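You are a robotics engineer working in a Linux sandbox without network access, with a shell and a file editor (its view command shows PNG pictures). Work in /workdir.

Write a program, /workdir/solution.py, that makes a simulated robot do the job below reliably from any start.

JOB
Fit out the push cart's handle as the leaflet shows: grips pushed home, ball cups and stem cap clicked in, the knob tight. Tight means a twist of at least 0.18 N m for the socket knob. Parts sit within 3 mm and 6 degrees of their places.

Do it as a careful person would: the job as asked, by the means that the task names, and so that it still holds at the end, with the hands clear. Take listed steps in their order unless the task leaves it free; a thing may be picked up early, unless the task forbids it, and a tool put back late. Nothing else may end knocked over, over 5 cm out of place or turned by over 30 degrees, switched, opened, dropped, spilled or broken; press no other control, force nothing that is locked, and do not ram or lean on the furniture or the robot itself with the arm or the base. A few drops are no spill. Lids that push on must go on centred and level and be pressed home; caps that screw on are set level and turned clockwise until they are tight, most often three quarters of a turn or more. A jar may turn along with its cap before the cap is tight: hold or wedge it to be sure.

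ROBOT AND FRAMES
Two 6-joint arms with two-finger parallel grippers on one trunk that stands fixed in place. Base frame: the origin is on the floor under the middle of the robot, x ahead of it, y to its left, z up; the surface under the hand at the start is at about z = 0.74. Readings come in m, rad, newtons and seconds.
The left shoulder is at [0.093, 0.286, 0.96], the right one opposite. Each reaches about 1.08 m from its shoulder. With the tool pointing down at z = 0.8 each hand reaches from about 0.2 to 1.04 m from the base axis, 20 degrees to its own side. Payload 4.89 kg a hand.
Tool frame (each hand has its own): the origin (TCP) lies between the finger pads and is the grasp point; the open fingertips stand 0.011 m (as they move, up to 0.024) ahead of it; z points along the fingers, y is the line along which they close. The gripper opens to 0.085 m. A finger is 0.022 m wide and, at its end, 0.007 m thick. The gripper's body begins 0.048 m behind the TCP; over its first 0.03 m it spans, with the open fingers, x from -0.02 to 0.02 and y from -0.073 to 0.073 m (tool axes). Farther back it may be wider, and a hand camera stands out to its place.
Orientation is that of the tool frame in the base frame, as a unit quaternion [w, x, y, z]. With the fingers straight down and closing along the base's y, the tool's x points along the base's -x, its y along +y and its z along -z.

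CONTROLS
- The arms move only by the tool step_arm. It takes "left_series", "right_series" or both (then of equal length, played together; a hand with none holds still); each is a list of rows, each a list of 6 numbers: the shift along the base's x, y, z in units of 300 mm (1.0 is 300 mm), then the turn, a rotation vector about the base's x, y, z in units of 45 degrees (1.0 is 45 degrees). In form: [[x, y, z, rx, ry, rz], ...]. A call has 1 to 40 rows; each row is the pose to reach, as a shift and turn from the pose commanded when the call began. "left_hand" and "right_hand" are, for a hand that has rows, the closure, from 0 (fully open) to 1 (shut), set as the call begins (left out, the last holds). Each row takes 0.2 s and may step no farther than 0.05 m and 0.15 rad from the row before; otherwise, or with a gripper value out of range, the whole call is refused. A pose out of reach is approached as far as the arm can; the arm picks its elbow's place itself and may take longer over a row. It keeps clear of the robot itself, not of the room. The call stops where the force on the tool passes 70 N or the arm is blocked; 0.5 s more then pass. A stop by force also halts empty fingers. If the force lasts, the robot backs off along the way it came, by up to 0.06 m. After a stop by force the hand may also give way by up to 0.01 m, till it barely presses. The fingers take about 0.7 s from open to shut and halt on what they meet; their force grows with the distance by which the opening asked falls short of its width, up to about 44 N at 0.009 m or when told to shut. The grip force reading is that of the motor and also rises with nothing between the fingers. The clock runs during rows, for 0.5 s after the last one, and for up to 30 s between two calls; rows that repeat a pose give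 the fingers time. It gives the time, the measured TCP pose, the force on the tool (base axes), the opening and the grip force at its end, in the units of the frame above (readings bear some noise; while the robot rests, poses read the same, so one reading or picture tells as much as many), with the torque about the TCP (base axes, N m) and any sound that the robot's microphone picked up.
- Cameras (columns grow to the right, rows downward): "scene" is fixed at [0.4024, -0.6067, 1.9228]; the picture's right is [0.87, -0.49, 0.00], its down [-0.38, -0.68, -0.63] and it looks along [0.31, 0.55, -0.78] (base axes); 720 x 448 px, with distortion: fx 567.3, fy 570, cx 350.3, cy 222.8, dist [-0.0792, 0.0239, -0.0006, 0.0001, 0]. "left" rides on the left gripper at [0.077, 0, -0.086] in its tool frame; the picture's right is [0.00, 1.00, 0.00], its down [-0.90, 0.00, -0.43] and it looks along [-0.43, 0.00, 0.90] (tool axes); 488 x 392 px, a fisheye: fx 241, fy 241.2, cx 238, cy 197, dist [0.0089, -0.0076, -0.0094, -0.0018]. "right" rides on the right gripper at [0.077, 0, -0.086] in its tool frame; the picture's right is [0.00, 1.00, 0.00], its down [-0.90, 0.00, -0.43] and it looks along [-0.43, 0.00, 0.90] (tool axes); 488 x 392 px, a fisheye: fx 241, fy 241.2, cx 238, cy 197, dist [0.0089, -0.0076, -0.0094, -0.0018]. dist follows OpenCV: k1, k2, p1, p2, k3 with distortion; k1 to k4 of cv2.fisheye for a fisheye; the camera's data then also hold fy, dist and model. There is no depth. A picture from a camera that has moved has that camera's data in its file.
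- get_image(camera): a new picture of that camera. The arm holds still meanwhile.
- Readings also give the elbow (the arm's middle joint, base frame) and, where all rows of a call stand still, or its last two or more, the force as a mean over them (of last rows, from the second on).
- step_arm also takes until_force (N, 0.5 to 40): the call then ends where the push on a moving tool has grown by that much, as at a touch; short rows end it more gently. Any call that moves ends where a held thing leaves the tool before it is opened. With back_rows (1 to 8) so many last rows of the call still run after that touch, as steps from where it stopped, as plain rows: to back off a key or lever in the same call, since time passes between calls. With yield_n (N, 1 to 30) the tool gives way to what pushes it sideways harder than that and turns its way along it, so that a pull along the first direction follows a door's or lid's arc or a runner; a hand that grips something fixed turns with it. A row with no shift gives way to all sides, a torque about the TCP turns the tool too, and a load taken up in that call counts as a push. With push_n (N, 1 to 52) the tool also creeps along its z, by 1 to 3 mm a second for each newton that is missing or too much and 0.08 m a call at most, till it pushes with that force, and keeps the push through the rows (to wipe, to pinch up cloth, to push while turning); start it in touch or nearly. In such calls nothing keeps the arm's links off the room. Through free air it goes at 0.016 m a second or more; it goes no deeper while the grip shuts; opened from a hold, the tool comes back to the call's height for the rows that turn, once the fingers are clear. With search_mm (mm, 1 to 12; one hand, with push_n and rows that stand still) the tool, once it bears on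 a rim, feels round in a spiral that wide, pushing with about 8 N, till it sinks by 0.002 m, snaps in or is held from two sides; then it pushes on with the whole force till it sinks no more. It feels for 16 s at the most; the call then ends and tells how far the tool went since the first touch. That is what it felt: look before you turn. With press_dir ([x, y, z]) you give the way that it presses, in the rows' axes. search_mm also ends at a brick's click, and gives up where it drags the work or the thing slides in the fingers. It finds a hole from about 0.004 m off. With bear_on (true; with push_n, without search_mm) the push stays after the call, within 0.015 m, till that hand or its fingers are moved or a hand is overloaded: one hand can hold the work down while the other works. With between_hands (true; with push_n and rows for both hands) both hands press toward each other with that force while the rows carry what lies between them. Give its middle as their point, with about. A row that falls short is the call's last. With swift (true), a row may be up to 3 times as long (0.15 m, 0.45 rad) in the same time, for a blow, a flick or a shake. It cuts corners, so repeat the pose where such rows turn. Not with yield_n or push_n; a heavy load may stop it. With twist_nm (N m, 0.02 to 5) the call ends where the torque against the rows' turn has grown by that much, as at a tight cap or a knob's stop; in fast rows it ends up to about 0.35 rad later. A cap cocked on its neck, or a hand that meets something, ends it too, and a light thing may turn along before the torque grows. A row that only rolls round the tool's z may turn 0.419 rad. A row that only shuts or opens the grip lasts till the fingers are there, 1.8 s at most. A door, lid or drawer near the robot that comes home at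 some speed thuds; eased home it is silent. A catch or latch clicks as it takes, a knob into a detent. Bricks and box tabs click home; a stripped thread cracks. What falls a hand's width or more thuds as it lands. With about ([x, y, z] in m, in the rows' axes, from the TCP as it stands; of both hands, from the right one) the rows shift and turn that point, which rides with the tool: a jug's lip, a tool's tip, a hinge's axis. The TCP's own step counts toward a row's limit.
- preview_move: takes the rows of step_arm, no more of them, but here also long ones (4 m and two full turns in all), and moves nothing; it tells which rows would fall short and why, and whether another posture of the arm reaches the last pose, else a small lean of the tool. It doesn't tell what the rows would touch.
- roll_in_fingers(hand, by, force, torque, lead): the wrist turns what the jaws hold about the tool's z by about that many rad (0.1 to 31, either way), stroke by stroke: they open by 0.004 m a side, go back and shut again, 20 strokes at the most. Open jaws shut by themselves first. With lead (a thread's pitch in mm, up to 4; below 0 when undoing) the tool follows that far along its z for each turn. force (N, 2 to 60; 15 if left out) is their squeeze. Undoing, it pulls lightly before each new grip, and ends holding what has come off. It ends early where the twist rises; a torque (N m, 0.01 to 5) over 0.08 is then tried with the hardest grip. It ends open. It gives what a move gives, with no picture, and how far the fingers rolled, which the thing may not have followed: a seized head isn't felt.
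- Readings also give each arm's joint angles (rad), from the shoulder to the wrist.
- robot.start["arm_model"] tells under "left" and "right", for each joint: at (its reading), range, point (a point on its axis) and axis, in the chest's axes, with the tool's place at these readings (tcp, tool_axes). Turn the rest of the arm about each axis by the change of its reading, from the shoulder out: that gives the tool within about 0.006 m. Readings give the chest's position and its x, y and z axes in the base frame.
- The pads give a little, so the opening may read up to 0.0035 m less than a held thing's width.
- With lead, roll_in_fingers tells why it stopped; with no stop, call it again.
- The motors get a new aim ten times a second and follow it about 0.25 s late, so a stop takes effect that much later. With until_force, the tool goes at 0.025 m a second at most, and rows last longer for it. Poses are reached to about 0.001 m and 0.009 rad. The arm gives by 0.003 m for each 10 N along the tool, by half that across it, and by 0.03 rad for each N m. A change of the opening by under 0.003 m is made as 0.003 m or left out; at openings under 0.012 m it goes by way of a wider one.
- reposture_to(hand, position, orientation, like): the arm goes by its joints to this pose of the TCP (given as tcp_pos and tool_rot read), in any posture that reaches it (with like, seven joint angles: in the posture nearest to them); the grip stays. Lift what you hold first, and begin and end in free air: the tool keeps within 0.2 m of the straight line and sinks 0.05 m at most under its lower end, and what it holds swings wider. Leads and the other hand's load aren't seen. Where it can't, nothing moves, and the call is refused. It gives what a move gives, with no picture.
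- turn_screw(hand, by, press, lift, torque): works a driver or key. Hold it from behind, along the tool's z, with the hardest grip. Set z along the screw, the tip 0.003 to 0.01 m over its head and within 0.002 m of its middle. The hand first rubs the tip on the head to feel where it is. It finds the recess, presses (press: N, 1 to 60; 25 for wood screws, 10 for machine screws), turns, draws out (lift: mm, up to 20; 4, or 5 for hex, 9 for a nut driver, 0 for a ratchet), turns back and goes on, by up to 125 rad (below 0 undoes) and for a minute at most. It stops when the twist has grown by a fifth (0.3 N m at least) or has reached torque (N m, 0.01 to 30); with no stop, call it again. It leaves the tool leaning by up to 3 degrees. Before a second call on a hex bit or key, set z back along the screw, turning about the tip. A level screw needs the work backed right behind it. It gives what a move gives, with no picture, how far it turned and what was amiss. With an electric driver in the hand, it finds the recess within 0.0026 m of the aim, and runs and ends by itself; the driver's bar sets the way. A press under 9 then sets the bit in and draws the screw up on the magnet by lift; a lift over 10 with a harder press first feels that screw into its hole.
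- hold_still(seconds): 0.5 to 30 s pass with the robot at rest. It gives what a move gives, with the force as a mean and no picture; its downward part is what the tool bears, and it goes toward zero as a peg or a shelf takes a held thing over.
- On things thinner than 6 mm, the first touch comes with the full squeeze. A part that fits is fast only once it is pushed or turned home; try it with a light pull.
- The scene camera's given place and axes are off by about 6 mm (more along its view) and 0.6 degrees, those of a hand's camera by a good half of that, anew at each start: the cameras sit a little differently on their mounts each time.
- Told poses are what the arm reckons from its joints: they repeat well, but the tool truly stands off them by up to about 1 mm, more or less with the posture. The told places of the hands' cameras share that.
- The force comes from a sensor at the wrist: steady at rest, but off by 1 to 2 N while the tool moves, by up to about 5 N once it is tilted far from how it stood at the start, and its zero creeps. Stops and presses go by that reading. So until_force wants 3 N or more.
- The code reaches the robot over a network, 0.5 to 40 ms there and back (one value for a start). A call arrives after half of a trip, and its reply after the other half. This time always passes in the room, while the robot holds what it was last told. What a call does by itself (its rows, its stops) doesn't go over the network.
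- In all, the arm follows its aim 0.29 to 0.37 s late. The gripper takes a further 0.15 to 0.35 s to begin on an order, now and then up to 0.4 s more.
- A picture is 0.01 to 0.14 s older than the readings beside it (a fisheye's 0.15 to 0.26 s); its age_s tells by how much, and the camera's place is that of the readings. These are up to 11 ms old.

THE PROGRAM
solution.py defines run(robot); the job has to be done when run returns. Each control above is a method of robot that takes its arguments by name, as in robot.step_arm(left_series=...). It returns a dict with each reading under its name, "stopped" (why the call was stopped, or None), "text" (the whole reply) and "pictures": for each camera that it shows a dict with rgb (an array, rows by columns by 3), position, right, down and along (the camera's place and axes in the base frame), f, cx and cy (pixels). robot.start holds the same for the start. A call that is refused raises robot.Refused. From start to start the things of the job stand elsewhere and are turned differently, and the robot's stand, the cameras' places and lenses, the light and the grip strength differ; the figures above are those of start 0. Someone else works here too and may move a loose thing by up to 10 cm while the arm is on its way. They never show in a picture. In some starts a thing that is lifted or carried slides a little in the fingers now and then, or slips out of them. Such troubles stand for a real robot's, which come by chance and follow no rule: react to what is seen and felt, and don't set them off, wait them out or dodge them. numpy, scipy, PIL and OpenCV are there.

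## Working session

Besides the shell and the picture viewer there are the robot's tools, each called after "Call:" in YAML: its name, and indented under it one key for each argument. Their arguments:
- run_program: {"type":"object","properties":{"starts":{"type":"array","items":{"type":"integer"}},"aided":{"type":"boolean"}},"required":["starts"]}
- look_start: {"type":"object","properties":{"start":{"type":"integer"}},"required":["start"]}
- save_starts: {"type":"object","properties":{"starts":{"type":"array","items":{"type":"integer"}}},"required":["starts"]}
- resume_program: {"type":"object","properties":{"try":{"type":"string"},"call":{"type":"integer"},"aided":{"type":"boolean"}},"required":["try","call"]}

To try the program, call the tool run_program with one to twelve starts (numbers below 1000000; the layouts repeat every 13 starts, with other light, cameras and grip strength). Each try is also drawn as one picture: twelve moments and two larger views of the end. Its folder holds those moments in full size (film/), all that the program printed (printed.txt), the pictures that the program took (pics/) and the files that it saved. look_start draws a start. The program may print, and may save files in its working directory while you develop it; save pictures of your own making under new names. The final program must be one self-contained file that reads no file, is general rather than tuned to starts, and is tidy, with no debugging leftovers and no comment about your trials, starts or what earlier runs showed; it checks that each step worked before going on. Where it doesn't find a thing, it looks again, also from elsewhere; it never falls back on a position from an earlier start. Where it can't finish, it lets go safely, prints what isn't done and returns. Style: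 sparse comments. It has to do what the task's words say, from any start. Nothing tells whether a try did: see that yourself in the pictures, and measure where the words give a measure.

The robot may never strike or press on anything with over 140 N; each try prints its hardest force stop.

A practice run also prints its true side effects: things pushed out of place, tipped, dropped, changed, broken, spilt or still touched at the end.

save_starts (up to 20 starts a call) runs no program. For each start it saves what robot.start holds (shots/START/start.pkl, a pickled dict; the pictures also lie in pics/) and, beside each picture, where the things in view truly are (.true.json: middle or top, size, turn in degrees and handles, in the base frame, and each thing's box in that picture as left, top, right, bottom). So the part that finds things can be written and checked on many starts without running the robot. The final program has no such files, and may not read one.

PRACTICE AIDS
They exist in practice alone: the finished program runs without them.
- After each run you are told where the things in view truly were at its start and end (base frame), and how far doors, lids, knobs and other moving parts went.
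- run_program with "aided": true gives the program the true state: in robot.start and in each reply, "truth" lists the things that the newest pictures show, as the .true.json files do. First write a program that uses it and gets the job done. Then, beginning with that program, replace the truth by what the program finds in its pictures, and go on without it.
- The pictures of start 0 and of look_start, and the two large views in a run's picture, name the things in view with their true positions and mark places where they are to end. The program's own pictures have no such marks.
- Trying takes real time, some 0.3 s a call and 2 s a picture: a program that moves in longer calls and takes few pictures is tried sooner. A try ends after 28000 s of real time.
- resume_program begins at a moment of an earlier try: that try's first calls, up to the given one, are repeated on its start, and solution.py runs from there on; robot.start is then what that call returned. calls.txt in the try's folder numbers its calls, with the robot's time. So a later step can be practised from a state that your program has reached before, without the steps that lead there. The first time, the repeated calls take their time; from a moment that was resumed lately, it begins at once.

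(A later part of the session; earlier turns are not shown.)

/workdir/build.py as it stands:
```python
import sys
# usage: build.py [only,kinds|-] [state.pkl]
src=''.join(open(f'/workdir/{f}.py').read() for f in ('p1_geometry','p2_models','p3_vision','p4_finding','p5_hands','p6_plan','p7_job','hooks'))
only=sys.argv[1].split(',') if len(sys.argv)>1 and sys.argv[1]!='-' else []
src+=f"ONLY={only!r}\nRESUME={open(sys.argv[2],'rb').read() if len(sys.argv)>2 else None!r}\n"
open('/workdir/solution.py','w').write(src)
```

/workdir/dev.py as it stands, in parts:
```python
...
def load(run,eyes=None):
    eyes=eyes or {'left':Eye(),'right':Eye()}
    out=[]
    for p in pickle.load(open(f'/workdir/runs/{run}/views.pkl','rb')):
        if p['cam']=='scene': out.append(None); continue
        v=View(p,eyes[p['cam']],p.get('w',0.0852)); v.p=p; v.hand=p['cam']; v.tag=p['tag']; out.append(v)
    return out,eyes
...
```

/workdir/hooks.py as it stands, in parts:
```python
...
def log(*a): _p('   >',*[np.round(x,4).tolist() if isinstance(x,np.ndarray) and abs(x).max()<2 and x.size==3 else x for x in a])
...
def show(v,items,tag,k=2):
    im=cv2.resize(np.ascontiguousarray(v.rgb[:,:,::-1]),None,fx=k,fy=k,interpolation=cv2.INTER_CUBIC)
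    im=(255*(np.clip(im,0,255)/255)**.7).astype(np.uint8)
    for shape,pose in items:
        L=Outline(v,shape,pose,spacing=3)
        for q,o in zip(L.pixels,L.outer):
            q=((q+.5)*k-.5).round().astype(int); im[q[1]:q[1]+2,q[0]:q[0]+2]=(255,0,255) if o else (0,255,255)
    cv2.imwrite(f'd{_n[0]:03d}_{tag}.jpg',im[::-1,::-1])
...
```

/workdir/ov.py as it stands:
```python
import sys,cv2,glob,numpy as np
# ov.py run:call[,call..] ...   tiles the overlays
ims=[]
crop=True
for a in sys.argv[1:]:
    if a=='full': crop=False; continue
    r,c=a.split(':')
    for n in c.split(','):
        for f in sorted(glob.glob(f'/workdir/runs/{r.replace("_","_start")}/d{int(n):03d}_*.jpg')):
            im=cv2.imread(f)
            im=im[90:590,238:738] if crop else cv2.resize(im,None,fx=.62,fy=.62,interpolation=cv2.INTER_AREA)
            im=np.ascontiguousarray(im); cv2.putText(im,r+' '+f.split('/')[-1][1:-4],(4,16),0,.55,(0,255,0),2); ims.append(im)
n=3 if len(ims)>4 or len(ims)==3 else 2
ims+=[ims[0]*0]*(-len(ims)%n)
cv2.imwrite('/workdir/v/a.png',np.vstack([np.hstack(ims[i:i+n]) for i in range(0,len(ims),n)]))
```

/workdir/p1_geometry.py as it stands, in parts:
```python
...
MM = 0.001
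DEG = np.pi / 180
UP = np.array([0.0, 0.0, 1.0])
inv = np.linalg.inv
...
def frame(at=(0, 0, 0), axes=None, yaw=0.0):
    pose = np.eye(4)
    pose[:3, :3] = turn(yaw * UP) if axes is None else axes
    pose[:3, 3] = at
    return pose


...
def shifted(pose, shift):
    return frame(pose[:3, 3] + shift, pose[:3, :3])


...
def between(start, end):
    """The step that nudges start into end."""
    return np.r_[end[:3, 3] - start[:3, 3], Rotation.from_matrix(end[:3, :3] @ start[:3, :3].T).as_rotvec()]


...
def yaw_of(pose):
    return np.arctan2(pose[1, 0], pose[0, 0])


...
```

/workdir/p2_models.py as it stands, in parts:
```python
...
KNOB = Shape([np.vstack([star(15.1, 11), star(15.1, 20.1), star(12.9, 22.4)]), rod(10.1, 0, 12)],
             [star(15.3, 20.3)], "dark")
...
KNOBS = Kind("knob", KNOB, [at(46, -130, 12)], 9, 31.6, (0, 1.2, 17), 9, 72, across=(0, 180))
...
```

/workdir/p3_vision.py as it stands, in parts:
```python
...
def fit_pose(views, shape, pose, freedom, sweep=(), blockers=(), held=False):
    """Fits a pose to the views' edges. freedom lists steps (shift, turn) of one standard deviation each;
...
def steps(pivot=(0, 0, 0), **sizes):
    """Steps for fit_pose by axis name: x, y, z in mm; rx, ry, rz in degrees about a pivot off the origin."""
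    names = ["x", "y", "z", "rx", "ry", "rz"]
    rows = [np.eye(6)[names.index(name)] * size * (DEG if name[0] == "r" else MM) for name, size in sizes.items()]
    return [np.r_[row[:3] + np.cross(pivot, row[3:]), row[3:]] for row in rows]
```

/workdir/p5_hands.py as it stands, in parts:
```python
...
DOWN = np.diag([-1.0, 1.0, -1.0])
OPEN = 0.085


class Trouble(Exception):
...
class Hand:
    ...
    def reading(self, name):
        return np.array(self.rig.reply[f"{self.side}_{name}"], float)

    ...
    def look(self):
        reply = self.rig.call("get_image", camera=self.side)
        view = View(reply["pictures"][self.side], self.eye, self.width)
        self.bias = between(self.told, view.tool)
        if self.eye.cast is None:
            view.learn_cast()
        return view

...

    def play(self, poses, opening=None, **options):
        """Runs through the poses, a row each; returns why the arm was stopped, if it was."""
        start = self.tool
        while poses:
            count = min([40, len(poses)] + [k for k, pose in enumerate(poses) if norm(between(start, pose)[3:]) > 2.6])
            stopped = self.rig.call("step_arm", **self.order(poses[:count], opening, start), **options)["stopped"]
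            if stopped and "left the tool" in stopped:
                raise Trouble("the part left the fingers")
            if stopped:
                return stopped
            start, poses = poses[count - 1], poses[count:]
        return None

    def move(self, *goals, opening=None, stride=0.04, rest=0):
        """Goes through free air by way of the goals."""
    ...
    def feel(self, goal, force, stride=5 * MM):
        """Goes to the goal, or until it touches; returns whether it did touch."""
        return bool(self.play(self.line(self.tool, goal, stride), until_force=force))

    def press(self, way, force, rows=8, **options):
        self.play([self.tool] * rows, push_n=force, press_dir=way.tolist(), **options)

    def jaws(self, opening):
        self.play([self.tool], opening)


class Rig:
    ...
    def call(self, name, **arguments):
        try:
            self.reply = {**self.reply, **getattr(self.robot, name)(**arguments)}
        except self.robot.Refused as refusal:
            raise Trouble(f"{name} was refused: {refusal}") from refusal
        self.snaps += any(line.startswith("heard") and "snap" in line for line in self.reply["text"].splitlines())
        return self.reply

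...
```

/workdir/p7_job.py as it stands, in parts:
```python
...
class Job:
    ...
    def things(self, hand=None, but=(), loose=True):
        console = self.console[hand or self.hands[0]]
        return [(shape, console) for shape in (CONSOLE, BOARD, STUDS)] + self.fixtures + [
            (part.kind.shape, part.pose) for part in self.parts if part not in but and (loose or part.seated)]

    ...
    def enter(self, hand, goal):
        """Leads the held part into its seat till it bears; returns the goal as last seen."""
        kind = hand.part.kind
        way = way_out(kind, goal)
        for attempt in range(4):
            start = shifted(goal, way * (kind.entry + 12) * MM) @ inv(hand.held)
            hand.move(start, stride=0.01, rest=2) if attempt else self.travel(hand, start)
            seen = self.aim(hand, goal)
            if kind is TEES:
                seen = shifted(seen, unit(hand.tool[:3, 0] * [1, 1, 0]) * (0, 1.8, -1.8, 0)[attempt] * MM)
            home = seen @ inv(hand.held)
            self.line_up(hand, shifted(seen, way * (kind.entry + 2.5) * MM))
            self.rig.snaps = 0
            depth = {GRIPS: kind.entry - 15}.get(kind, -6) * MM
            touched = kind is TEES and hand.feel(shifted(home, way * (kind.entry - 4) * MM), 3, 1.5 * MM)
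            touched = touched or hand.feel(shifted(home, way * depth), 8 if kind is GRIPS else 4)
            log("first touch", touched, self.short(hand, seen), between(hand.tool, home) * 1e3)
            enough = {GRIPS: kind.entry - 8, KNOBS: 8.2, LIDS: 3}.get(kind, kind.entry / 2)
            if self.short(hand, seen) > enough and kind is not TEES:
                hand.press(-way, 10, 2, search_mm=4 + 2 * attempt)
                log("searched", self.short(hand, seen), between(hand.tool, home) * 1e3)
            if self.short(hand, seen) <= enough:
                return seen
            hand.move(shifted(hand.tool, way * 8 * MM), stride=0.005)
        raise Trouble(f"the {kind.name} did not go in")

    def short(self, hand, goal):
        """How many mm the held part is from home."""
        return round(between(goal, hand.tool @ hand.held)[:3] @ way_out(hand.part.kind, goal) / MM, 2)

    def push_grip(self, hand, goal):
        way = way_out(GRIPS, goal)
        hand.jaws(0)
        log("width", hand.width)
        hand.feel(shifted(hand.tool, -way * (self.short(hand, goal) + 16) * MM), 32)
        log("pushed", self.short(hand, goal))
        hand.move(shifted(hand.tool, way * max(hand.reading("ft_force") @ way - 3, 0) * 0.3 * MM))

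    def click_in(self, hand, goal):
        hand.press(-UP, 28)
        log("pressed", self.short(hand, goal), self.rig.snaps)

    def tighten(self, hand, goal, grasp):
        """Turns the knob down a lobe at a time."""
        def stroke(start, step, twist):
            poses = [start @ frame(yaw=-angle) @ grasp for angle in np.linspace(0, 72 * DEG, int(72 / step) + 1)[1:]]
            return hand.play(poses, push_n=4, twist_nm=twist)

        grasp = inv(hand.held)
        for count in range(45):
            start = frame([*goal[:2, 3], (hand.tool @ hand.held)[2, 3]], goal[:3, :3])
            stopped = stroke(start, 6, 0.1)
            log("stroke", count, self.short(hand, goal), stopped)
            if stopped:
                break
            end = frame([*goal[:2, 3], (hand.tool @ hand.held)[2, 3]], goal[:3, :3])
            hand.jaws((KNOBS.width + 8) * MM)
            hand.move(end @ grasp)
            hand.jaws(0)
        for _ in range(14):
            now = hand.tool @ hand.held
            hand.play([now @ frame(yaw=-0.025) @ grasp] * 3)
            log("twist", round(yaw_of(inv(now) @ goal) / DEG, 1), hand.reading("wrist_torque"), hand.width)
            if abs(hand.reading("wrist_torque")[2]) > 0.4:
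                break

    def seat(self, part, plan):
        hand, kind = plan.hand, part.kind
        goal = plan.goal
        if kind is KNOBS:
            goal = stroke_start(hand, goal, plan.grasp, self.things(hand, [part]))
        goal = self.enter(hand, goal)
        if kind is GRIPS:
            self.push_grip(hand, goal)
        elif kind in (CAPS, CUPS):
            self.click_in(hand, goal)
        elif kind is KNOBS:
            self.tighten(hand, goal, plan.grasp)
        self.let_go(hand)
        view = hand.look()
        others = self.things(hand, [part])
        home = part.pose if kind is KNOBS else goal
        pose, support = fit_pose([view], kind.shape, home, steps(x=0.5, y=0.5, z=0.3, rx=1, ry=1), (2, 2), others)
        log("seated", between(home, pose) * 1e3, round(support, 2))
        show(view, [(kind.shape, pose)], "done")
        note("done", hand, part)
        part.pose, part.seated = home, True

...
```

View /workdir/v/a.png

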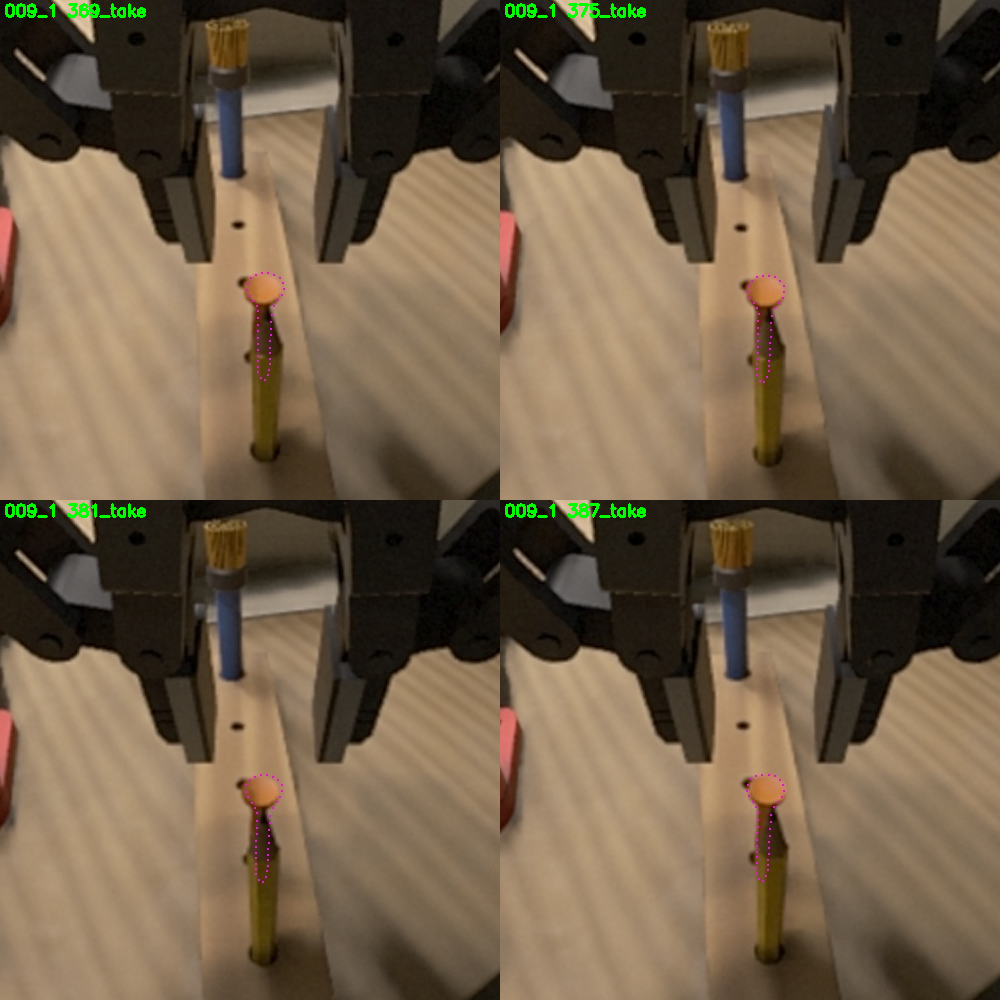

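```bash
cd /workdir && python3 - <<'E'
s=open('p5_hands.py').read()
s=s.replace('''    def play(self, poses, opening=None, **options):
        """Runs through the poses, a row each; returns why the arm was stopped, if it was."""
        start = self.tool
''','''    def play(self, poses, opening=None, start=None, **options):
        """Runs through the poses, a row each; returns why the arm was stopped, if it was.
        Rows count from the last aim; where the tool is held away from that, give it as start."""
        start = self.tool if start is None else start
''')
s=s.replace('''    def press(self, way, force, rows=8, **options):
        self.play([self.tool] * rows, push_n=force, press_dir=way.tolist(), **options)
''','''    def push(self, way, force, far=0.0):
        """Pushes until the force is met, at most far and as much as the arm gives; returns whether it was met."""
        return self.feel(shifted(self.tool, way * (far + (force + 4) * GIVE)), force, 3 * MM)

    def search(self, way, radius_mm):
        self.play([self.tool] * 2, push_n=10, press_dir=way.tolist(), search_mm=radius_mm)
        self.push(way, 4, 5 * MM)
''')
s=s.replace("OPEN = 0.085\n","OPEN = 0.085\nGIVE = 0.6 * MM          # per newton\n")
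open('p5_hands.py','w').write(s)
s=open('p7_job.py').read()
s=s.replace("hand.press(-way, 10, 2, search_mm=4 + 2 * attempt)","hand.search(-way, 4 + 2 * attempt)")
s=s.replace('''        hand.feel(shifted(hand.tool, -way * (self.short(hand, goal) + 16) * MM), 32)
        log("pushed", self.short(hand, goal))
        hand.move(shifted(hand.tool, way * max(hand.reading("ft_force") @ way - 3, 0) * 0.3 * MM))
''','''        hand.feel(shifted(hand.tool, -way * (self.short(hand, goal) + 16) * MM), 32)
        log("pushed", self.short(hand, goal))
''')
s=s.replace("hand.press(-UP, 28)","hand.push(-UP, 28, 8 * MM)")
a=s.index("    def tighten"); b=s.index("    def seat(")
s=s[:a]+'''    def tighten(self, hand, goal, grasp):
        """Turns the knob down a lobe at a time."""
        grasp, aim = inv(hand.held), hand.tool
        base = frame([*goal[:2, 3], (hand.tool @ hand.held)[2, 3]], goal[:3, :3])
        rolling = int(self.corner[0] * 250 + self.corner[1] * 250) % 2
        for count in range(50):
            arc = [shifted(base, -min(0.15 * count, 3) * MM * UP) @ frame(yaw=-angle * DEG) @ grasp for angle in range(0, 73, 8)]
            stopped = hand.play([shifted(pose, -1.5 * MM * UP * (count < 4)) for pose in arc] + arc[-1:], start=aim, twist_nm=0.15)
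            log("stroke", count, self.short(hand, goal), stopped)
            if stopped:
                break
            hand.jaws((KNOBS.width + 8) * MM)
            if count % 6 == 0:
                view = hand.look()
                pose, support = fit_pose([view], KNOB, shifted(goal, 4 * MM * UP), steps(z=1, rz=1, x=.2, y=.2), (6, 6), self.things(hand, [hand.part]))
                log("knob height", between(goal, pose) * 1e3, support)
                show(view, [(KNOB, pose)], "knob")
            hand.play(arc[::-1][1:], start=arc[-1])
            aim = arc[0]
            hand.jaws(0)
            if rolling and count == 2:
                for by in (1.2, 1.2, 5):
                    r = self.rig.call("roll_in_fingers", hand=hand.side, by=by, lead=1.0, force=20)
                    log(r["text"], yaw_of(hand.tool) / DEG)
                for _ in range(4):
                    r = self.rig.call("roll_in_fingers", hand=hand.side, by=20, lead=1.0, force=20, torque=0.25)
                    log(r["text"], yaw_of(hand.tool) / DEG)
                    view = hand.look()
                    pose, support = fit_pose([view], KNOB, shifted(goal, 4 * MM * UP), steps(z=1, rz=1, x=.2, y=.2), (6, 36), self.things(hand, [hand.part]))
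                    log("knob height", between(goal, pose) * 1e3, support)
                    show(view, [(KNOB, pose)], "knob")
                    if "twist" in r["text"] or "tight" in r["text"]:
                        break
                return
        now = hand.tool @ hand.held
        aim = hand.tool
        for k in range(1, 25):
            pose = now @ frame(yaw=-0.02 * k) @ grasp
            hand.play([pose] * 3, start=aim)
            aim = pose
            log("twist", k * 0.02, round(yaw_of(inv(hand.tool @ hand.held) @ now), 3), hand.reading("wrist_torque"), hand.width)
            if abs(hand.reading("wrist_torque")[2]) > 0.6:
                break

'''+s[b:]
open('p7_job.py','w').write(s)
E
python3 - <<'E'
import pickle,glob
for f in sorted(glob.glob('/workdir/runs/009_start*/state023.pkl')):
    c=pickle.load(open(f,'rb'))['corner']; print(f,c,int(c[0]*250+c[1]*250)%2)
E
cd /workdir; python3 build.py socket,knob
```

```text
/workdir/runs/009_start0/state023.pkl [ 0.6   -0.368] 0
/workdir/runs/009_start1/state023.pkl [ 0.6   -0.368] 0
/workdir/runs/009_start2/state023.pkl [ 0.6   -0.368] 0
/workdir/runs/009_start3/state023.pkl [ 0.6   -0.368] 0
/workdir/runs/009_start5/state023.pkl [ 0.604 -0.368] 1
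/workdir/runs/009_start7/state023.pkl [ 0.6   -0.368] 0
```

```bash
cd /workdir && sed -i 's/rolling = int(self.corner\[0\] \* 250 + self.corner\[1\] \* 250) % 2/rolling = [p for p in self.parts if p.kind is BRUSHES][0].pose[1, 3] < -0.1/' p7_job.py && python3 build.py socket,knob
```

```text
(no output)
```

Call:
run_program:
  starts: [1,2,5,7]
  aided: true

```text
start 1: the program ran to its end; ended at 272 s after 76 calls; force stops 0; side effects: none; picture: runs/010_start1/film.png
truly, at the start (base frame, m): foam grip middle [0.685, 0.16, 0.756], turned -99.0 degrees; foam grip middle [0.664, -0.038, 0.756], turned -60.0 degrees; golf ball middle [0.92, 0.521, 0.77], turned -89.0 degrees; golf ball middle [0.921, 0.463, 0.77], turned -89.0 degrees; golf ball middle [0.922, 0.405, 0.77], turned -89.0 degrees; golf tee middle [0.984, -0.223, 0.772], turned -114.0 degrees; golf tee middle [0.969, -0.256, 0.772], turned -114.0 degrees; golf tee middle [0.954, -0.289, 0.772], turned -114.0 degrees; score pencil middle [0.939, -0.321, 0.789], turned -114.0 degrees; club brush middle [1.0, -0.184, 0.793], turned -114.0 degrees; console lid middle [0.772, 0.395, 0.752], turned -89.0 degrees; drink holder middle [0.657, 0.427, 0.768], turned -89.0 degrees; umbrella socket middle [0.86, -0.166, 0.758], turned -111.0 degrees; umbrella tube middle [0.774, -0.138, 0.795], turned -87.0 degrees; stem cap middle [0.657, 0.261, 0.747], turned -83.0 degrees; ball cup middle [0.77, 0.492, 0.751], turned -54.0 degrees
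truly, at the end (base frame, m): foam grip middle [0.685, 0.16, 0.756], turned -99.0 degrees; foam grip middle [0.664, -0.038, 0.756], turned -60.0 degrees; golf ball middle [0.92, 0.521, 0.77], turned -89.0 degrees; golf ball middle [0.921, 0.463, 0.77], turned -89.0 degrees; golf ball middle [0.922, 0.405, 0.77], turned -89.0 degrees; golf tee middle [0.984, -0.223, 0.772], turned -114.0 degrees; golf tee middle [0.969, -0.256, 0.772], turned -114.0 degrees; golf tee middle [0.954, -0.289, 0.772], turned -114.0 degrees; score pencil middle [0.939, -0.321, 0.789], turned -114.0 degrees; club brush middle [1.0, -0.184, 0.793], turned -114.0 degrees; console lid middle [0.772, 0.395, 0.752], turned -89.0 degrees; drink holder middle [0.657, 0.427, 0.768], turned -89.0 degrees; umbrella socket middle [0.856, -0.071, 0.808], turned -89.0 degrees; umbrella tube middle [0.774, -0.138, 0.795], turned -87.0 degrees; stem cap middle [0.657, 0.261, 0.747], turned -83.0 degrees; ball cup middle [0.77, 0.492, 0.751], turned -54.0 degrees

start 2: the program ran to its end; ended at 128 s after 78 calls; force stops 0; side effects: none; picture: runs/010_start2/film.png
truly, at the start (base frame, m): foam grip middle [0.659, 0.149, 0.756], turned -90.0 degrees; foam grip middle [0.701, -0.045, 0.756], turned -68.0 degrees; golf ball middle [1.005, 0.506, 0.77], turned -124.0 degrees; golf ball middle [0.972, 0.459, 0.77], turned -124.0 degrees; golf ball middle [0.939, 0.411, 0.77], turned -124.0 degrees; golf tee middle [0.913, -0.153, 0.772], turned -87.0 degrees; golf tee middle [0.915, -0.189, 0.772], turned -87.0 degrees; golf tee middle [0.916, -0.225, 0.772], turned -87.0 degrees; score pencil middle [0.917, -0.261, 0.789], turned -87.0 degrees; club brush middle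 [0.909, -0.111, 0.793], turned -87.0 degrees; console lid middle [0.709, 0.476, 0.752], turned -74.0 degrees; drink holder middle [0.756, 0.323, 0.768], turned -65.0 degrees; umbrella socket middle [0.824, -0.211, 0.758], turned -75.0 degrees; umbrella tube middle [0.734, -0.228, 0.795], turned -70.0 degrees; stem cap middle [0.718, 0.22, 0.747], turned -65.0 degrees; ball cup middle [0.803, 0.51, 0.751], turned -120.0 degrees
truly, at the end (base frame, m): foam grip middle [0.659, 0.149, 0.756], turned -90.0 degrees; foam grip middle [0.701, -0.045, 0.756], turned -68.0 degrees; golf ball middle [1.005, 0.506, 0.77], turned -124.0 degrees; golf ball middle [0.972, 0.459, 0.77], turned -124.0 degrees; golf ball middle [0.939, 0.411, 0.77], turned -124.0 degrees; golf tee middle [0.913, -0.153, 0.772], turned -87.0 degrees; golf tee middle [0.915, -0.189, 0.772], turned -87.0 degrees; golf tee middle [0.916, -0.225, 0.772], turned -87.0 degrees; score pencil middle [0.917, -0.261, 0.789], turned -87.0 degrees; club brush middle [0.909, -0.111, 0.793], turned -87.0 degrees; console lid middle [0.709, 0.476, 0.752], turned -74.0 degrees; drink holder middle [0.756, 0.323, 0.768], turned -65.0 degrees; umbrella socket middle [0.855, -0.071, 0.808], turned -90.0 degrees; umbrella tube middle [0.734, -0.228, 0.795], turned -70.0 degrees; stem cap middle [0.718, 0.22, 0.747], turned -65.0 degrees; ball cup middle [0.803, 0.51, 0.751], turned -120.0 degrees

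start 5: the program ran to its end; ended at 129 s after 78 calls; force stops 0; side effects: none; picture: runs/010_start5/film.png
truly, at the start (base frame, m): foam grip middle [0.79, 0.268, 0.756], turned -81.0 degrees; foam grip middle [0.663, 0.036, 0.756], turned -119.0 degrees; golf ball middle [0.915, 0.417, 0.77], turned -90.0 degrees; golf ball middle [0.915, 0.359, 0.77], turned -90.0 degrees; golf ball middle [0.915, 0.301, 0.77], turned -90.0 degrees; golf tee middle [0.988, -0.104, 0.772], turned -118.0 degrees; golf tee middle [0.971, -0.136, 0.772], turned -118.0 degrees; golf tee middle [0.954, -0.167, 0.772], turned -118.0 degrees; score pencil middle [0.936, -0.198, 0.789], turned -118.0 degrees; club brush middle [1.007, -0.066, 0.793], turned -118.0 degrees; console lid middle [0.773, 0.442, 0.752], turned -99.0 degrees; drink holder middle [0.677, 0.441, 0.768], turned -104.0 degrees; umbrella socket middle [0.848, -0.191, 0.758], turned -73.0 degrees; umbrella tube middle [0.7, -0.279, 0.795], turned -84.0 degrees; stem cap middle [0.705, 0.303, 0.747], turned -123.0 degrees; ball cup middle [0.87, 0.492, 0.751], turned -61.0 degrees
truly, at the end (base frame, m): foam grip middle [0.79, 0.268, 0.756], turned -81.0 degrees; foam grip middle [0.663, 0.036, 0.756], turned -119.0 degrees; golf ball middle [0.915, 0.417, 0.77], turned -90.0 degrees; golf ball middle [0.915, 0.359, 0.77], turned -90.0 degrees; golf ball middle [0.915, 0.301, 0.77], turned -90.0 degrees; golf tee middle [0.988, -0.104, 0.772], turned -118.0 degrees; golf tee middle [0.971, -0.136, 0.772], turned -118.0 degrees; golf tee middle [0.954, -0.167, 0.772], turned -118.0 degrees; score pencil middle [0.936, -0.198, 0.789], turned -118.0 degrees; club brush middle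 [1.007, -0.066, 0.793], turned -118.0 degrees; console lid middle [0.773, 0.442, 0.752], turned -99.0 degrees; drink holder middle [0.677, 0.441, 0.768], turned -104.0 degrees; umbrella socket middle [0.855, -0.071, 0.808], turned -90.0 degrees; umbrella tube middle [0.7, -0.279, 0.795], turned -84.0 degrees; stem cap middle [0.705, 0.303, 0.747], turned -123.0 degrees; ball cup middle [0.87, 0.492, 0.751], turned -61.0 degrees

start 7: the program ran to its end; ended at 138 s after 84 calls; force stops 0; side effects: none; picture: runs/010_start7/film.png
truly, at the start (base frame, m): foam grip middle [0.64, 0.141, 0.756], turned -83.0 degrees; foam grip middle [0.695, -0.06, 0.756], turned -81.0 degrees; golf ball middle [0.932, 0.476, 0.77], turned -98.0 degrees; golf ball middle [0.923, 0.419, 0.77], turned -98.0 degrees; golf ball middle [0.914, 0.362, 0.77], turned -98.0 degrees; golf tee middle [0.932, -0.126, 0.772], turned -92.0 degrees; golf tee middle [0.931, -0.162, 0.772], turned -92.0 degrees; golf tee middle [0.929, -0.198, 0.772], turned -92.0 degrees; score pencil middle [0.927, -0.233, 0.789], turned -92.0 degrees; club brush middle [0.932, -0.084, 0.793], turned -92.0 degrees; console lid middle [0.76, 0.489, 0.752], turned -84.0 degrees; drink holder middle [0.765, 0.34, 0.768], turned -84.0 degrees; umbrella socket middle [0.852, -0.15, 0.758], turned -93.0 degrees; umbrella tube middle [0.756, -0.159, 0.795], turned -87.0 degrees; stem cap middle [0.657, 0.267, 0.747], turned -75.0 degrees; ball cup middle [0.835, 0.502, 0.751], turned -98.0 degrees
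truly, at the end (base frame, m): foam grip middle [0.64, 0.141, 0.756], turned -83.0 degrees; foam grip middle [0.695, -0.06, 0.756], turned -81.0 degrees; golf ball middle [0.932, 0.476, 0.77], turned -98.0 degrees; golf ball middle [0.923, 0.419, 0.77], turned -98.0 degrees; golf ball middle [0.914, 0.362, 0.77], turned -98.0 degrees; golf tee middle [0.932, -0.126, 0.772], turned -92.0 degrees; golf tee middle [0.931, -0.162, 0.772], turned -92.0 degrees; golf tee middle [0.929, -0.198, 0.772], turned -92.0 degrees; score pencil middle [0.927, -0.233, 0.789], turned -92.0 degrees; club brush middle [0.932, -0.084, 0.793], turned -92.0 degrees; console lid middle [0.76, 0.489, 0.752], turned -84.0 degrees; drink holder middle [0.765, 0.34, 0.768], turned -84.0 degrees; umbrella socket middle [0.855, -0.071, 0.808], turned -91.0 degrees; umbrella tube middle [0.756, -0.159, 0.795], turned -87.0 degrees; stem cap middle [0.657, 0.267, 0.747], turned -75.0 degrees; ball cup middle [0.835, 0.502, 0.751], turned -98.0 degrees
```

```bash
cd /workdir; for s in 1 2 5 7; do echo "== $s"; awk '/STATE .* knob/{c=1} c==1' runs/010_start$s/log.txt | awk '/first touch/{p=1} p' | grep -vE "^(left|right)_|^chest|^time|^[0-9]+ r 3  t|right_hand" | cut -c1-190 | head -48; done
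```

```text
== 1
   > first touch True 6.92 [ 0.15 -0.07 -6.92  0.55  2.19  7.06]
52 r 11 {twist_nm: 0.15} t 94.5 [0.8566, -0.0398, 0.8408] F [2.8, 1.9, -0.2] M [-0.02, -0.1, 0.01] w 0.0312 29.6
   > stroke 0 6.71 None
54 look right
   > knob height [ 0.21 -0.07  7.87  0.    0.   -2.91] 0.8285714285714286
55 r 9  t 98.1 [0.8552, -0.0391, 0.841] F [-0.3, 0.0, 0.0] M [0.01, -0.06, -0.01] w 0.0404 0.1
57 r 11 {twist_nm: 0.15} t 102.3 [0.8562, -0.0406, 0.8409] F [5.0, 1.5, 0.3] M [0.03, 0.09, 0.01] w 0.0316 29.5
   > stroke 1 6.68 None
59 r 9  t 106.9 [0.8556, -0.0383, 0.8412] F [-0.3, -0.2, 0.2] M [0.02, -0.05, -0.01] w 0.0396 0.0
61 r 11 {twist_nm: 0.15} t 110.9 [0.8564, -0.0402, 0.8409] F [4.7, 1.6, -0.4] M [0.04, 0.11, 0.01] w 0.0316 30.1
   > stroke 2 6.68 None
63 r 9  t 115.5 [0.8552, -0.0388, 0.841] F [-0.6, 0.0, 0.0] M [0.0, -0.1, 0.0] w 0.0396 0.0
65 r 0 {hand: right, by: 1.2, lead: 1.0, force: 20} t 123.8 [0.8564, -0.0398, 0.8407] F [-0.1, 0.1, 0.1] M [-0.02, -0.02, 0.01] w 0.0472 0.1
   | fingers rolled: 1.204
   | strokes: 2
   > time_s: 123.8
fingers rolled: 1.204
strokes: 2 -124.90452666783608
66 r 0 {hand: right, by: 1.2, lead: 1.0, force: 20} t 131.6 [0.8558, -0.0408, 0.8409] F [0.6, 2.3, 0.5] M [-0.02, -0.04, 0.0] w 0.0472 0.1
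   | fingers rolled: 1.204
   | strokes: 2
   > time_s: 131.6
fingers rolled: 1.204
strokes: 2 166.27633452516412
67 r 0 {hand: right, by: 5, lead: 1.0, force: 20} t 158.2 [0.8557, -0.0406, 0.8425] F [-0.3, 0.0, 0.0] M [0.0, -0.06, -0.02] w 0.0704 0.1
   | fingers rolled: 4.992
   | strokes: 3
   > time_s: 158.2
fingers rolled: 4.992
strokes: 3 60.74163881585527
68 r 0 {hand: right, by: 20, lead: 1.0, force: 20, torque: 0.25} t 228.2 [0.8536, -0.0398, 0.8417] F [-0.6, -0.3, 0.0] M [0.03, -0.1, 0.01] w 0.0704 0.0
   | fingers rolled: 15.882
   | strokes: 6
   > time_s: 228.2
fingers rolled: 15.882
strokes: 6 50.634349604173536
69 look right
   > knob height [  0.03  -0.01   2.4    0.     0.   119.87] 0.32575757575757575
70 r 0 {hand: right, by: 20, lead: 1.0, force: 20, torque: 0.25} t 265.2 [0.8546, -0.0402, 0.8411] F [-0.5, 0.1, 0.1] M [-0.03, -0.09, -0.01] w 0.0472 0.0
   | fingers rolled: 5.358
   | strokes: 4
   | stopped: the twist at the wrist rose to the torque asked for
   > time_s: 265.2
fingers rolled: 5.358
strokes: 4
stopped: the twist at the wrist rose to the torque asked for 128.7824409176458
71 look right
   > knob height [   0.35    0.19    2.08    0.     -0.   -292.31] 0.7230769230769231
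== 2
   > first touch True 7.29 [ 0.2   0.27 -7.29 -4.97 -2.3   1.89]
49 r 11 {twist_nm: 0.15} t 89.2 [0.8542, -0.0409, 0.8409] F [-0.4, 0.1, -0.1] M [0.02, 0.01, 0.0] w 0.0314 42.5
   | stopped in row 3 (right hand): the torque grew by the amount asked
   > stroke 0 7.29 stopped in row 3 (right hand): the torque grew by the amount asked; the commanded pose is now the measured one
   > twist 0.02 0.015 [0.0, -0.02, 0.04] 0.0314
   > twist 0.04 0.039 [0.02, -0.03, 0.05] 0.0314
   > twist 0.06 0.056 [0.02, -0.13, 0.04] 0.0314
   > twist 0.08 0.075 [-0.02, -0.01, 0.05] 0.0314
   > twist 0.1 0.099 [-0.05, 0.0, 0.03] 0.0314
   > twist 0.12 0.115 [0.0, -0.04, 0.06] 0.0314
   > twist 0.14 0.138 [0.01, -0.08, 0.04] 0.0314
   > twist 0.16 0.158 [-0.03, 0.01, 0.05] 0.0314
   > twist 0.18 0.181 [-0.02, 0.06, 0.05] 0.0314
   > twist 0.2 0.198 [0.02, 0.03, 0.04] 0.0314
   > twist 0.22 0.218 [0.06, 0.0, 0.04] 0.0314
   > twist 0.24 0.239 [0.04, -0.02, 0.03] 0.0314
   > twist 0.26 0.257 [0.04, -0.01, 0.03] 0.0314
   > twist 0.28 0.281 [-0.04, 0.0, 0.04] 0.0314
   > twist 0.3 0.296 [0.05, 0.01, 0.04] 0.0314
   > twist 0.32 0.32 [-0.03, -0.04, 0.03] 0.0314
   > twist 0.34 0.336 [0.02, 0.02, 0.05] 0.0314
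   > twist 0.36 0.36 [-0.01, 0.0, 0.04] 0.0314
   > twist 0.38 0.376 [0.0, -0.04, 0.05] 0.0314
   > twist 0.4 0.4 [0.0, -0.04, 0.06] 0.0314
   > twist 0.42 0.418 [0.03, 0.0, 0.05] 0.0314
   > twist 0.44 0.438 [0.0, 0.02, 0.07] 0.0314
   > twist 0.46 0.462 [0.0, -0.01, 0.06] 0.0314
   > twist 0.48 0.477 [0.02, 0.02, 0.05] 0.0314
75 r 6  t 123.2 [0.8542, -0.0408, 0.886] F [-0.2, -0.1, -1.0] M [0.01, -0.01, -0.02] w 0.0374 0.0
76 look right
   > seated [ 0.15  0.09  0.04  3.96 -0.94  0.  ] 0.72
77 l 1  t 124.1 [0.6199, 0.4601, 1.0001] F [0.3, -0.5, 0.0] M [0.08, 0.05, -0.02] w 0.0851 0.2
78 r 12  t 127.6 [0.6193, -0.3803, 1.0001] F [-0.3, 0.6, -0.9] M [-0.08, -0.04, 0.02] w 0.0374 0.1
END 78
== 5
   > first touch True 7.65 [ 0.12  0.37 -7.66  5.55  4.51 -2.69]
49 r 11 {twist_nm: 0.15} t 90.8 [0.8558, -0.0398, 0.8411] F [-0.3, -1.0, 0.7] M [0.0, -0.08, -0.04] w 0.0315 31.4
   | stopped in row 4 (right hand): the torque grew by the amount asked
   > stroke 0 7.66 stopped in row 4 (right hand): the torque grew by the amount asked; the commanded pose is now the measured one
   > twist 0.02 0.014 [0.01, -0.06, 0.01] 0.0315
   > twist 0.04 0.039 [0.0, -0.05, 0.02] 0.0315
   > twist 0.06 0.054 [-0.03, -0.08, 0.02] 0.0315
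   > twist 0.08 0.079 [-0.01, -0.08, 0.02] 0.0315
   > twist 0.1 0.094 [-0.05, -0.05, 0.01] 0.0315
   > twist 0.12 0.117 [-0.05, -0.01, 0.02] 0.0315
   > twist 0.14 0.136 [-0.06, -0.04, 0.01] 0.0315
   > twist 0.16 0.158 [-0.07, -0.06, 0.02] 0.0315
   > twist 0.18 0.174 [-0.05, -0.04, 0.01] 0.0315
   > twist 0.2 0.195 [-0.06, -0.03, 0.01] 0.0315
   > twist 0.22 0.219 [-0.03, -0.04, 0.02] 0.0315
   > twist 0.24 0.234 [-0.03, -0.06, 0.01] 0.0315
   > twist 0.26 0.259 [0.0, -0.06, 0.0] 0.0315
   > twist 0.28 0.276 [-0.05, -0.04, 0.0] 0.0315
   > twist 0.3 0.299 [-0.07, -0.09, 0.02] 0.0315
   > twist 0.32 0.316 [-0.1, -0.06, 0.02] 0.0315
   > twist 0.34 0.338 [-0.05, -0.04, 0.02] 0.0315
   > twist 0.36 0.355 [-0.06, -0.04, 0.04] 0.0315
   > twist 0.38 0.378 [0.01, -0.07, 0.03] 0.0315
   > twist 0.4 0.396 [-0.06, -0.02, 0.02] 0.0315
   > twist 0.42 0.419 [-0.04, -0.07, 0.03] 0.0315
   > twist 0.44 0.439 [0.0, -0.04, 0.02] 0.0315
   > twist 0.46 0.456 [-0.03, -0.02, -0.01] 0.0315
   > twist 0.48 0.48 [0.01, -0.1, 0.0] 0.0315
75 r 6  t 125.2 [0.8556, -0.04, 0.8863] F [-0.1, -0.1, -0.4] M [0.01, -0.01, -0.02] w 0.0372 0.1
76 look right
   > seated [ 0.19 -0.06  0.    6.23 -0.46  0.  ] 0.81
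77 l 1  t 126.2 [0.6207, 0.4589, 0.9999] F [-0.2, -0.2, -0.7] M [0.01, -0.03, 0.01] w 0.0851 0.1
78 r 11  t 129.2 [0.6198, -0.3795, 0.9994] F [-0.5, 0.0, 0.3] M [-0.02, -0.05, -0.02] w 0.0372 0.0
END 78
== 7
   > first touch True 7.89 [ 0.49  0.62 -7.89  1.18 -0.77  0.21]
55 r 11 {twist_nm: 0.15} t 100.1 [0.8555, -0.04, 0.8414] F [0.5, -0.3, 0.7] M [-0.05, 0.09, -0.01] w 0.0316 26.1
   | stopped in row 5 (right hand): the torque grew by the amount asked
   > stroke 0 7.79 stopped in row 5 (right hand): the torque grew by the amount asked; the commanded pose is now the measured one
   > twist 0.02 0.016 [-0.08, 0.11, 0.05] 0.0316
   > twist 0.04 0.033 [-0.06, 0.04, 0.07] 0.0316
   > twist 0.06 0.06 [0.03, 0.08, 0.06] 0.0316
   > twist 0.08 0.077 [0.1, 0.05, 0.05] 0.0316
   > twist 0.1 0.098 [0.04, 0.04, 0.06] 0.0316
   > twist 0.12 0.115 [0.06, 0.0, 0.06] 0.0316
   > twist 0.14 0.137 [0.11, -0.08, 0.06] 0.0316
   > twist 0.16 0.156 [0.03, -0.02, 0.05] 0.0316
   > twist 0.18 0.178 [-0.06, 0.02, 0.05] 0.0316
   > twist 0.2 0.197 [0.02, -0.01, 0.05] 0.0316
   > twist 0.22 0.218 [0.01, 0.04, 0.05] 0.0316
   > twist 0.24 0.235 [0.02, -0.02, 0.05] 0.0316
   > twist 0.26 0.255 [0.06, 0.01, 0.06] 0.0316
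   > twist 0.28 0.278 [-0.01, -0.08, 0.05] 0.0316
   > twist 0.3 0.295 [0.01, 0.04, 0.06] 0.0316
   > twist 0.32 0.313 [0.0, 0.02, 0.07] 0.0316
   > twist 0.34 0.339 [0.06, 0.0, 0.04] 0.0316
   > twist 0.36 0.354 [0.02, -0.05, 0.05] 0.0316
   > twist 0.38 0.381 [-0.01, -0.02, 0.05] 0.0316
   > twist 0.4 0.398 [0.06, 0.0, 0.04] 0.0316
   > twist 0.42 0.414 [0.03, 0.0, 0.06] 0.0316
   > twist 0.44 0.441 [0.07, 0.04, 0.05] 0.0316
   > twist 0.46 0.457 [-0.04, 0.0, 0.04] 0.0316
   > twist 0.48 0.475 [0.03, -0.03, 0.06] 0.0316
81 r 6  t 134.6 [0.8562, -0.0399, 0.8862] F [-0.4, 0.1, -0.1] M [0.01, -0.06, 0.01] w 0.0376 0.0
82 look right
   > seated [ 0.32  0.2   0.02  7.02 -1.53  0.  ] 0.86
83 l 1  t 135.6 [0.6196, 0.4605, 1.0002] F [0.5, 0.3, -0.5] M [-0.04, 0.09, -0.01] w 0.0852 0.1
84 r 10  t 138.4 [0.6185, -0.3801, 1.0004] F [-0.2, 0.1, 0.3] M [0.0, -0.02, 0.03] w 0.0376 0.0
END 84
```

```bash
cd /workdir && python3 - <<'E'
s=open('p7_job.py').read()
a=s.index("    def tighten"); b=s.index("    def seat(")
s=s[:a]+'''    def tighten(self, hand, goal, grasp):
        """Turns the knob down a lobe at a time."""
        grasp, aim = inv(hand.held), hand.tool
        base = frame([*goal[:2, 3], (hand.tool @ hand.held)[2, 3]], goal[:3, :3])
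        for count in range(50):
            level = shifted(base, -min(0.15 * count, 3) * MM * UP)
            def pose(angle, down=0):
                return shifted(level, -down * MM * UP) @ frame(yaw=-angle * DEG) @ grasp
            angle = 0
            while angle < 70:
                step = 8 if count < 18 else 4
                arc = [pose(a, 1.5 * (count < 3)) for a in np.arange(72, angle, -step)[::-1]]
                stopped = hand.play(arc + [pose(72)], start=aim, twist_nm=0.25)
                log("stroke", count, self.short(hand, goal), stopped)
                if not stopped:
                    aim = pose(72)
                    break
                aim = hand.tool
                angle = first = yaw_of(inv(hand.tool @ hand.held) @ level) / DEG
                for k in range(40):
                    angle += 1.2
                    hand.play([pose(angle)] * 3, start=aim)
                    aim = pose(angle)
                    twist = hand.reading("wrist_torque")[2]
                    log("twist", round(angle, 1), round(yaw_of(inv(hand.tool @ hand.held) @ level) / DEG, 1), hand.reading("wrist_torque"), hand.width)
                    if k > 1 and twist < 0.13:
                        break
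                    if twist > 1.2 or k == 39:
                        return
            hand.jaws((KNOBS.width + 8) * MM)
            if count % 6 == 0:
                view = hand.look()
                seen, support = fit_pose([view], KNOB, shifted(goal, 4 * MM * UP), steps(z=1, rz=1, x=.2, y=.2), (6, 6), self.things(hand, [hand.part]))
                log("knob height", between(goal, seen) * 1e3, support)
            hand.play([pose(a) for a in range(64, -1, -8)], start=aim)
            aim = pose(0)
            hand.jaws(0)

'''+s[b:]
s=s.replace('''        pose, support = fit_pose([view], kind.shape, home, steps(x=0.5, y=0.5, z=0.3, rx=1, ry=1), (2, 2), others)
''','''        pose, support = fit_pose([view], kind.shape, home, steps(x=0.5, y=0.5, z=0.3, rx=1, ry=1), (2, 2), others)
        if kind is KNOBS:
            pose, support = fit_pose([view], KNOB, shifted(goal, 3 * MM * UP), steps(z=1, rz=1, x=.2, y=.2), (6, 36), others)
            home = goal
''')
open('p7_job.py','w').write(s)
E
python3 build.py socket,knob; python3 ov.py 010_1:54,69,71,74
```

```text
(no output)
```

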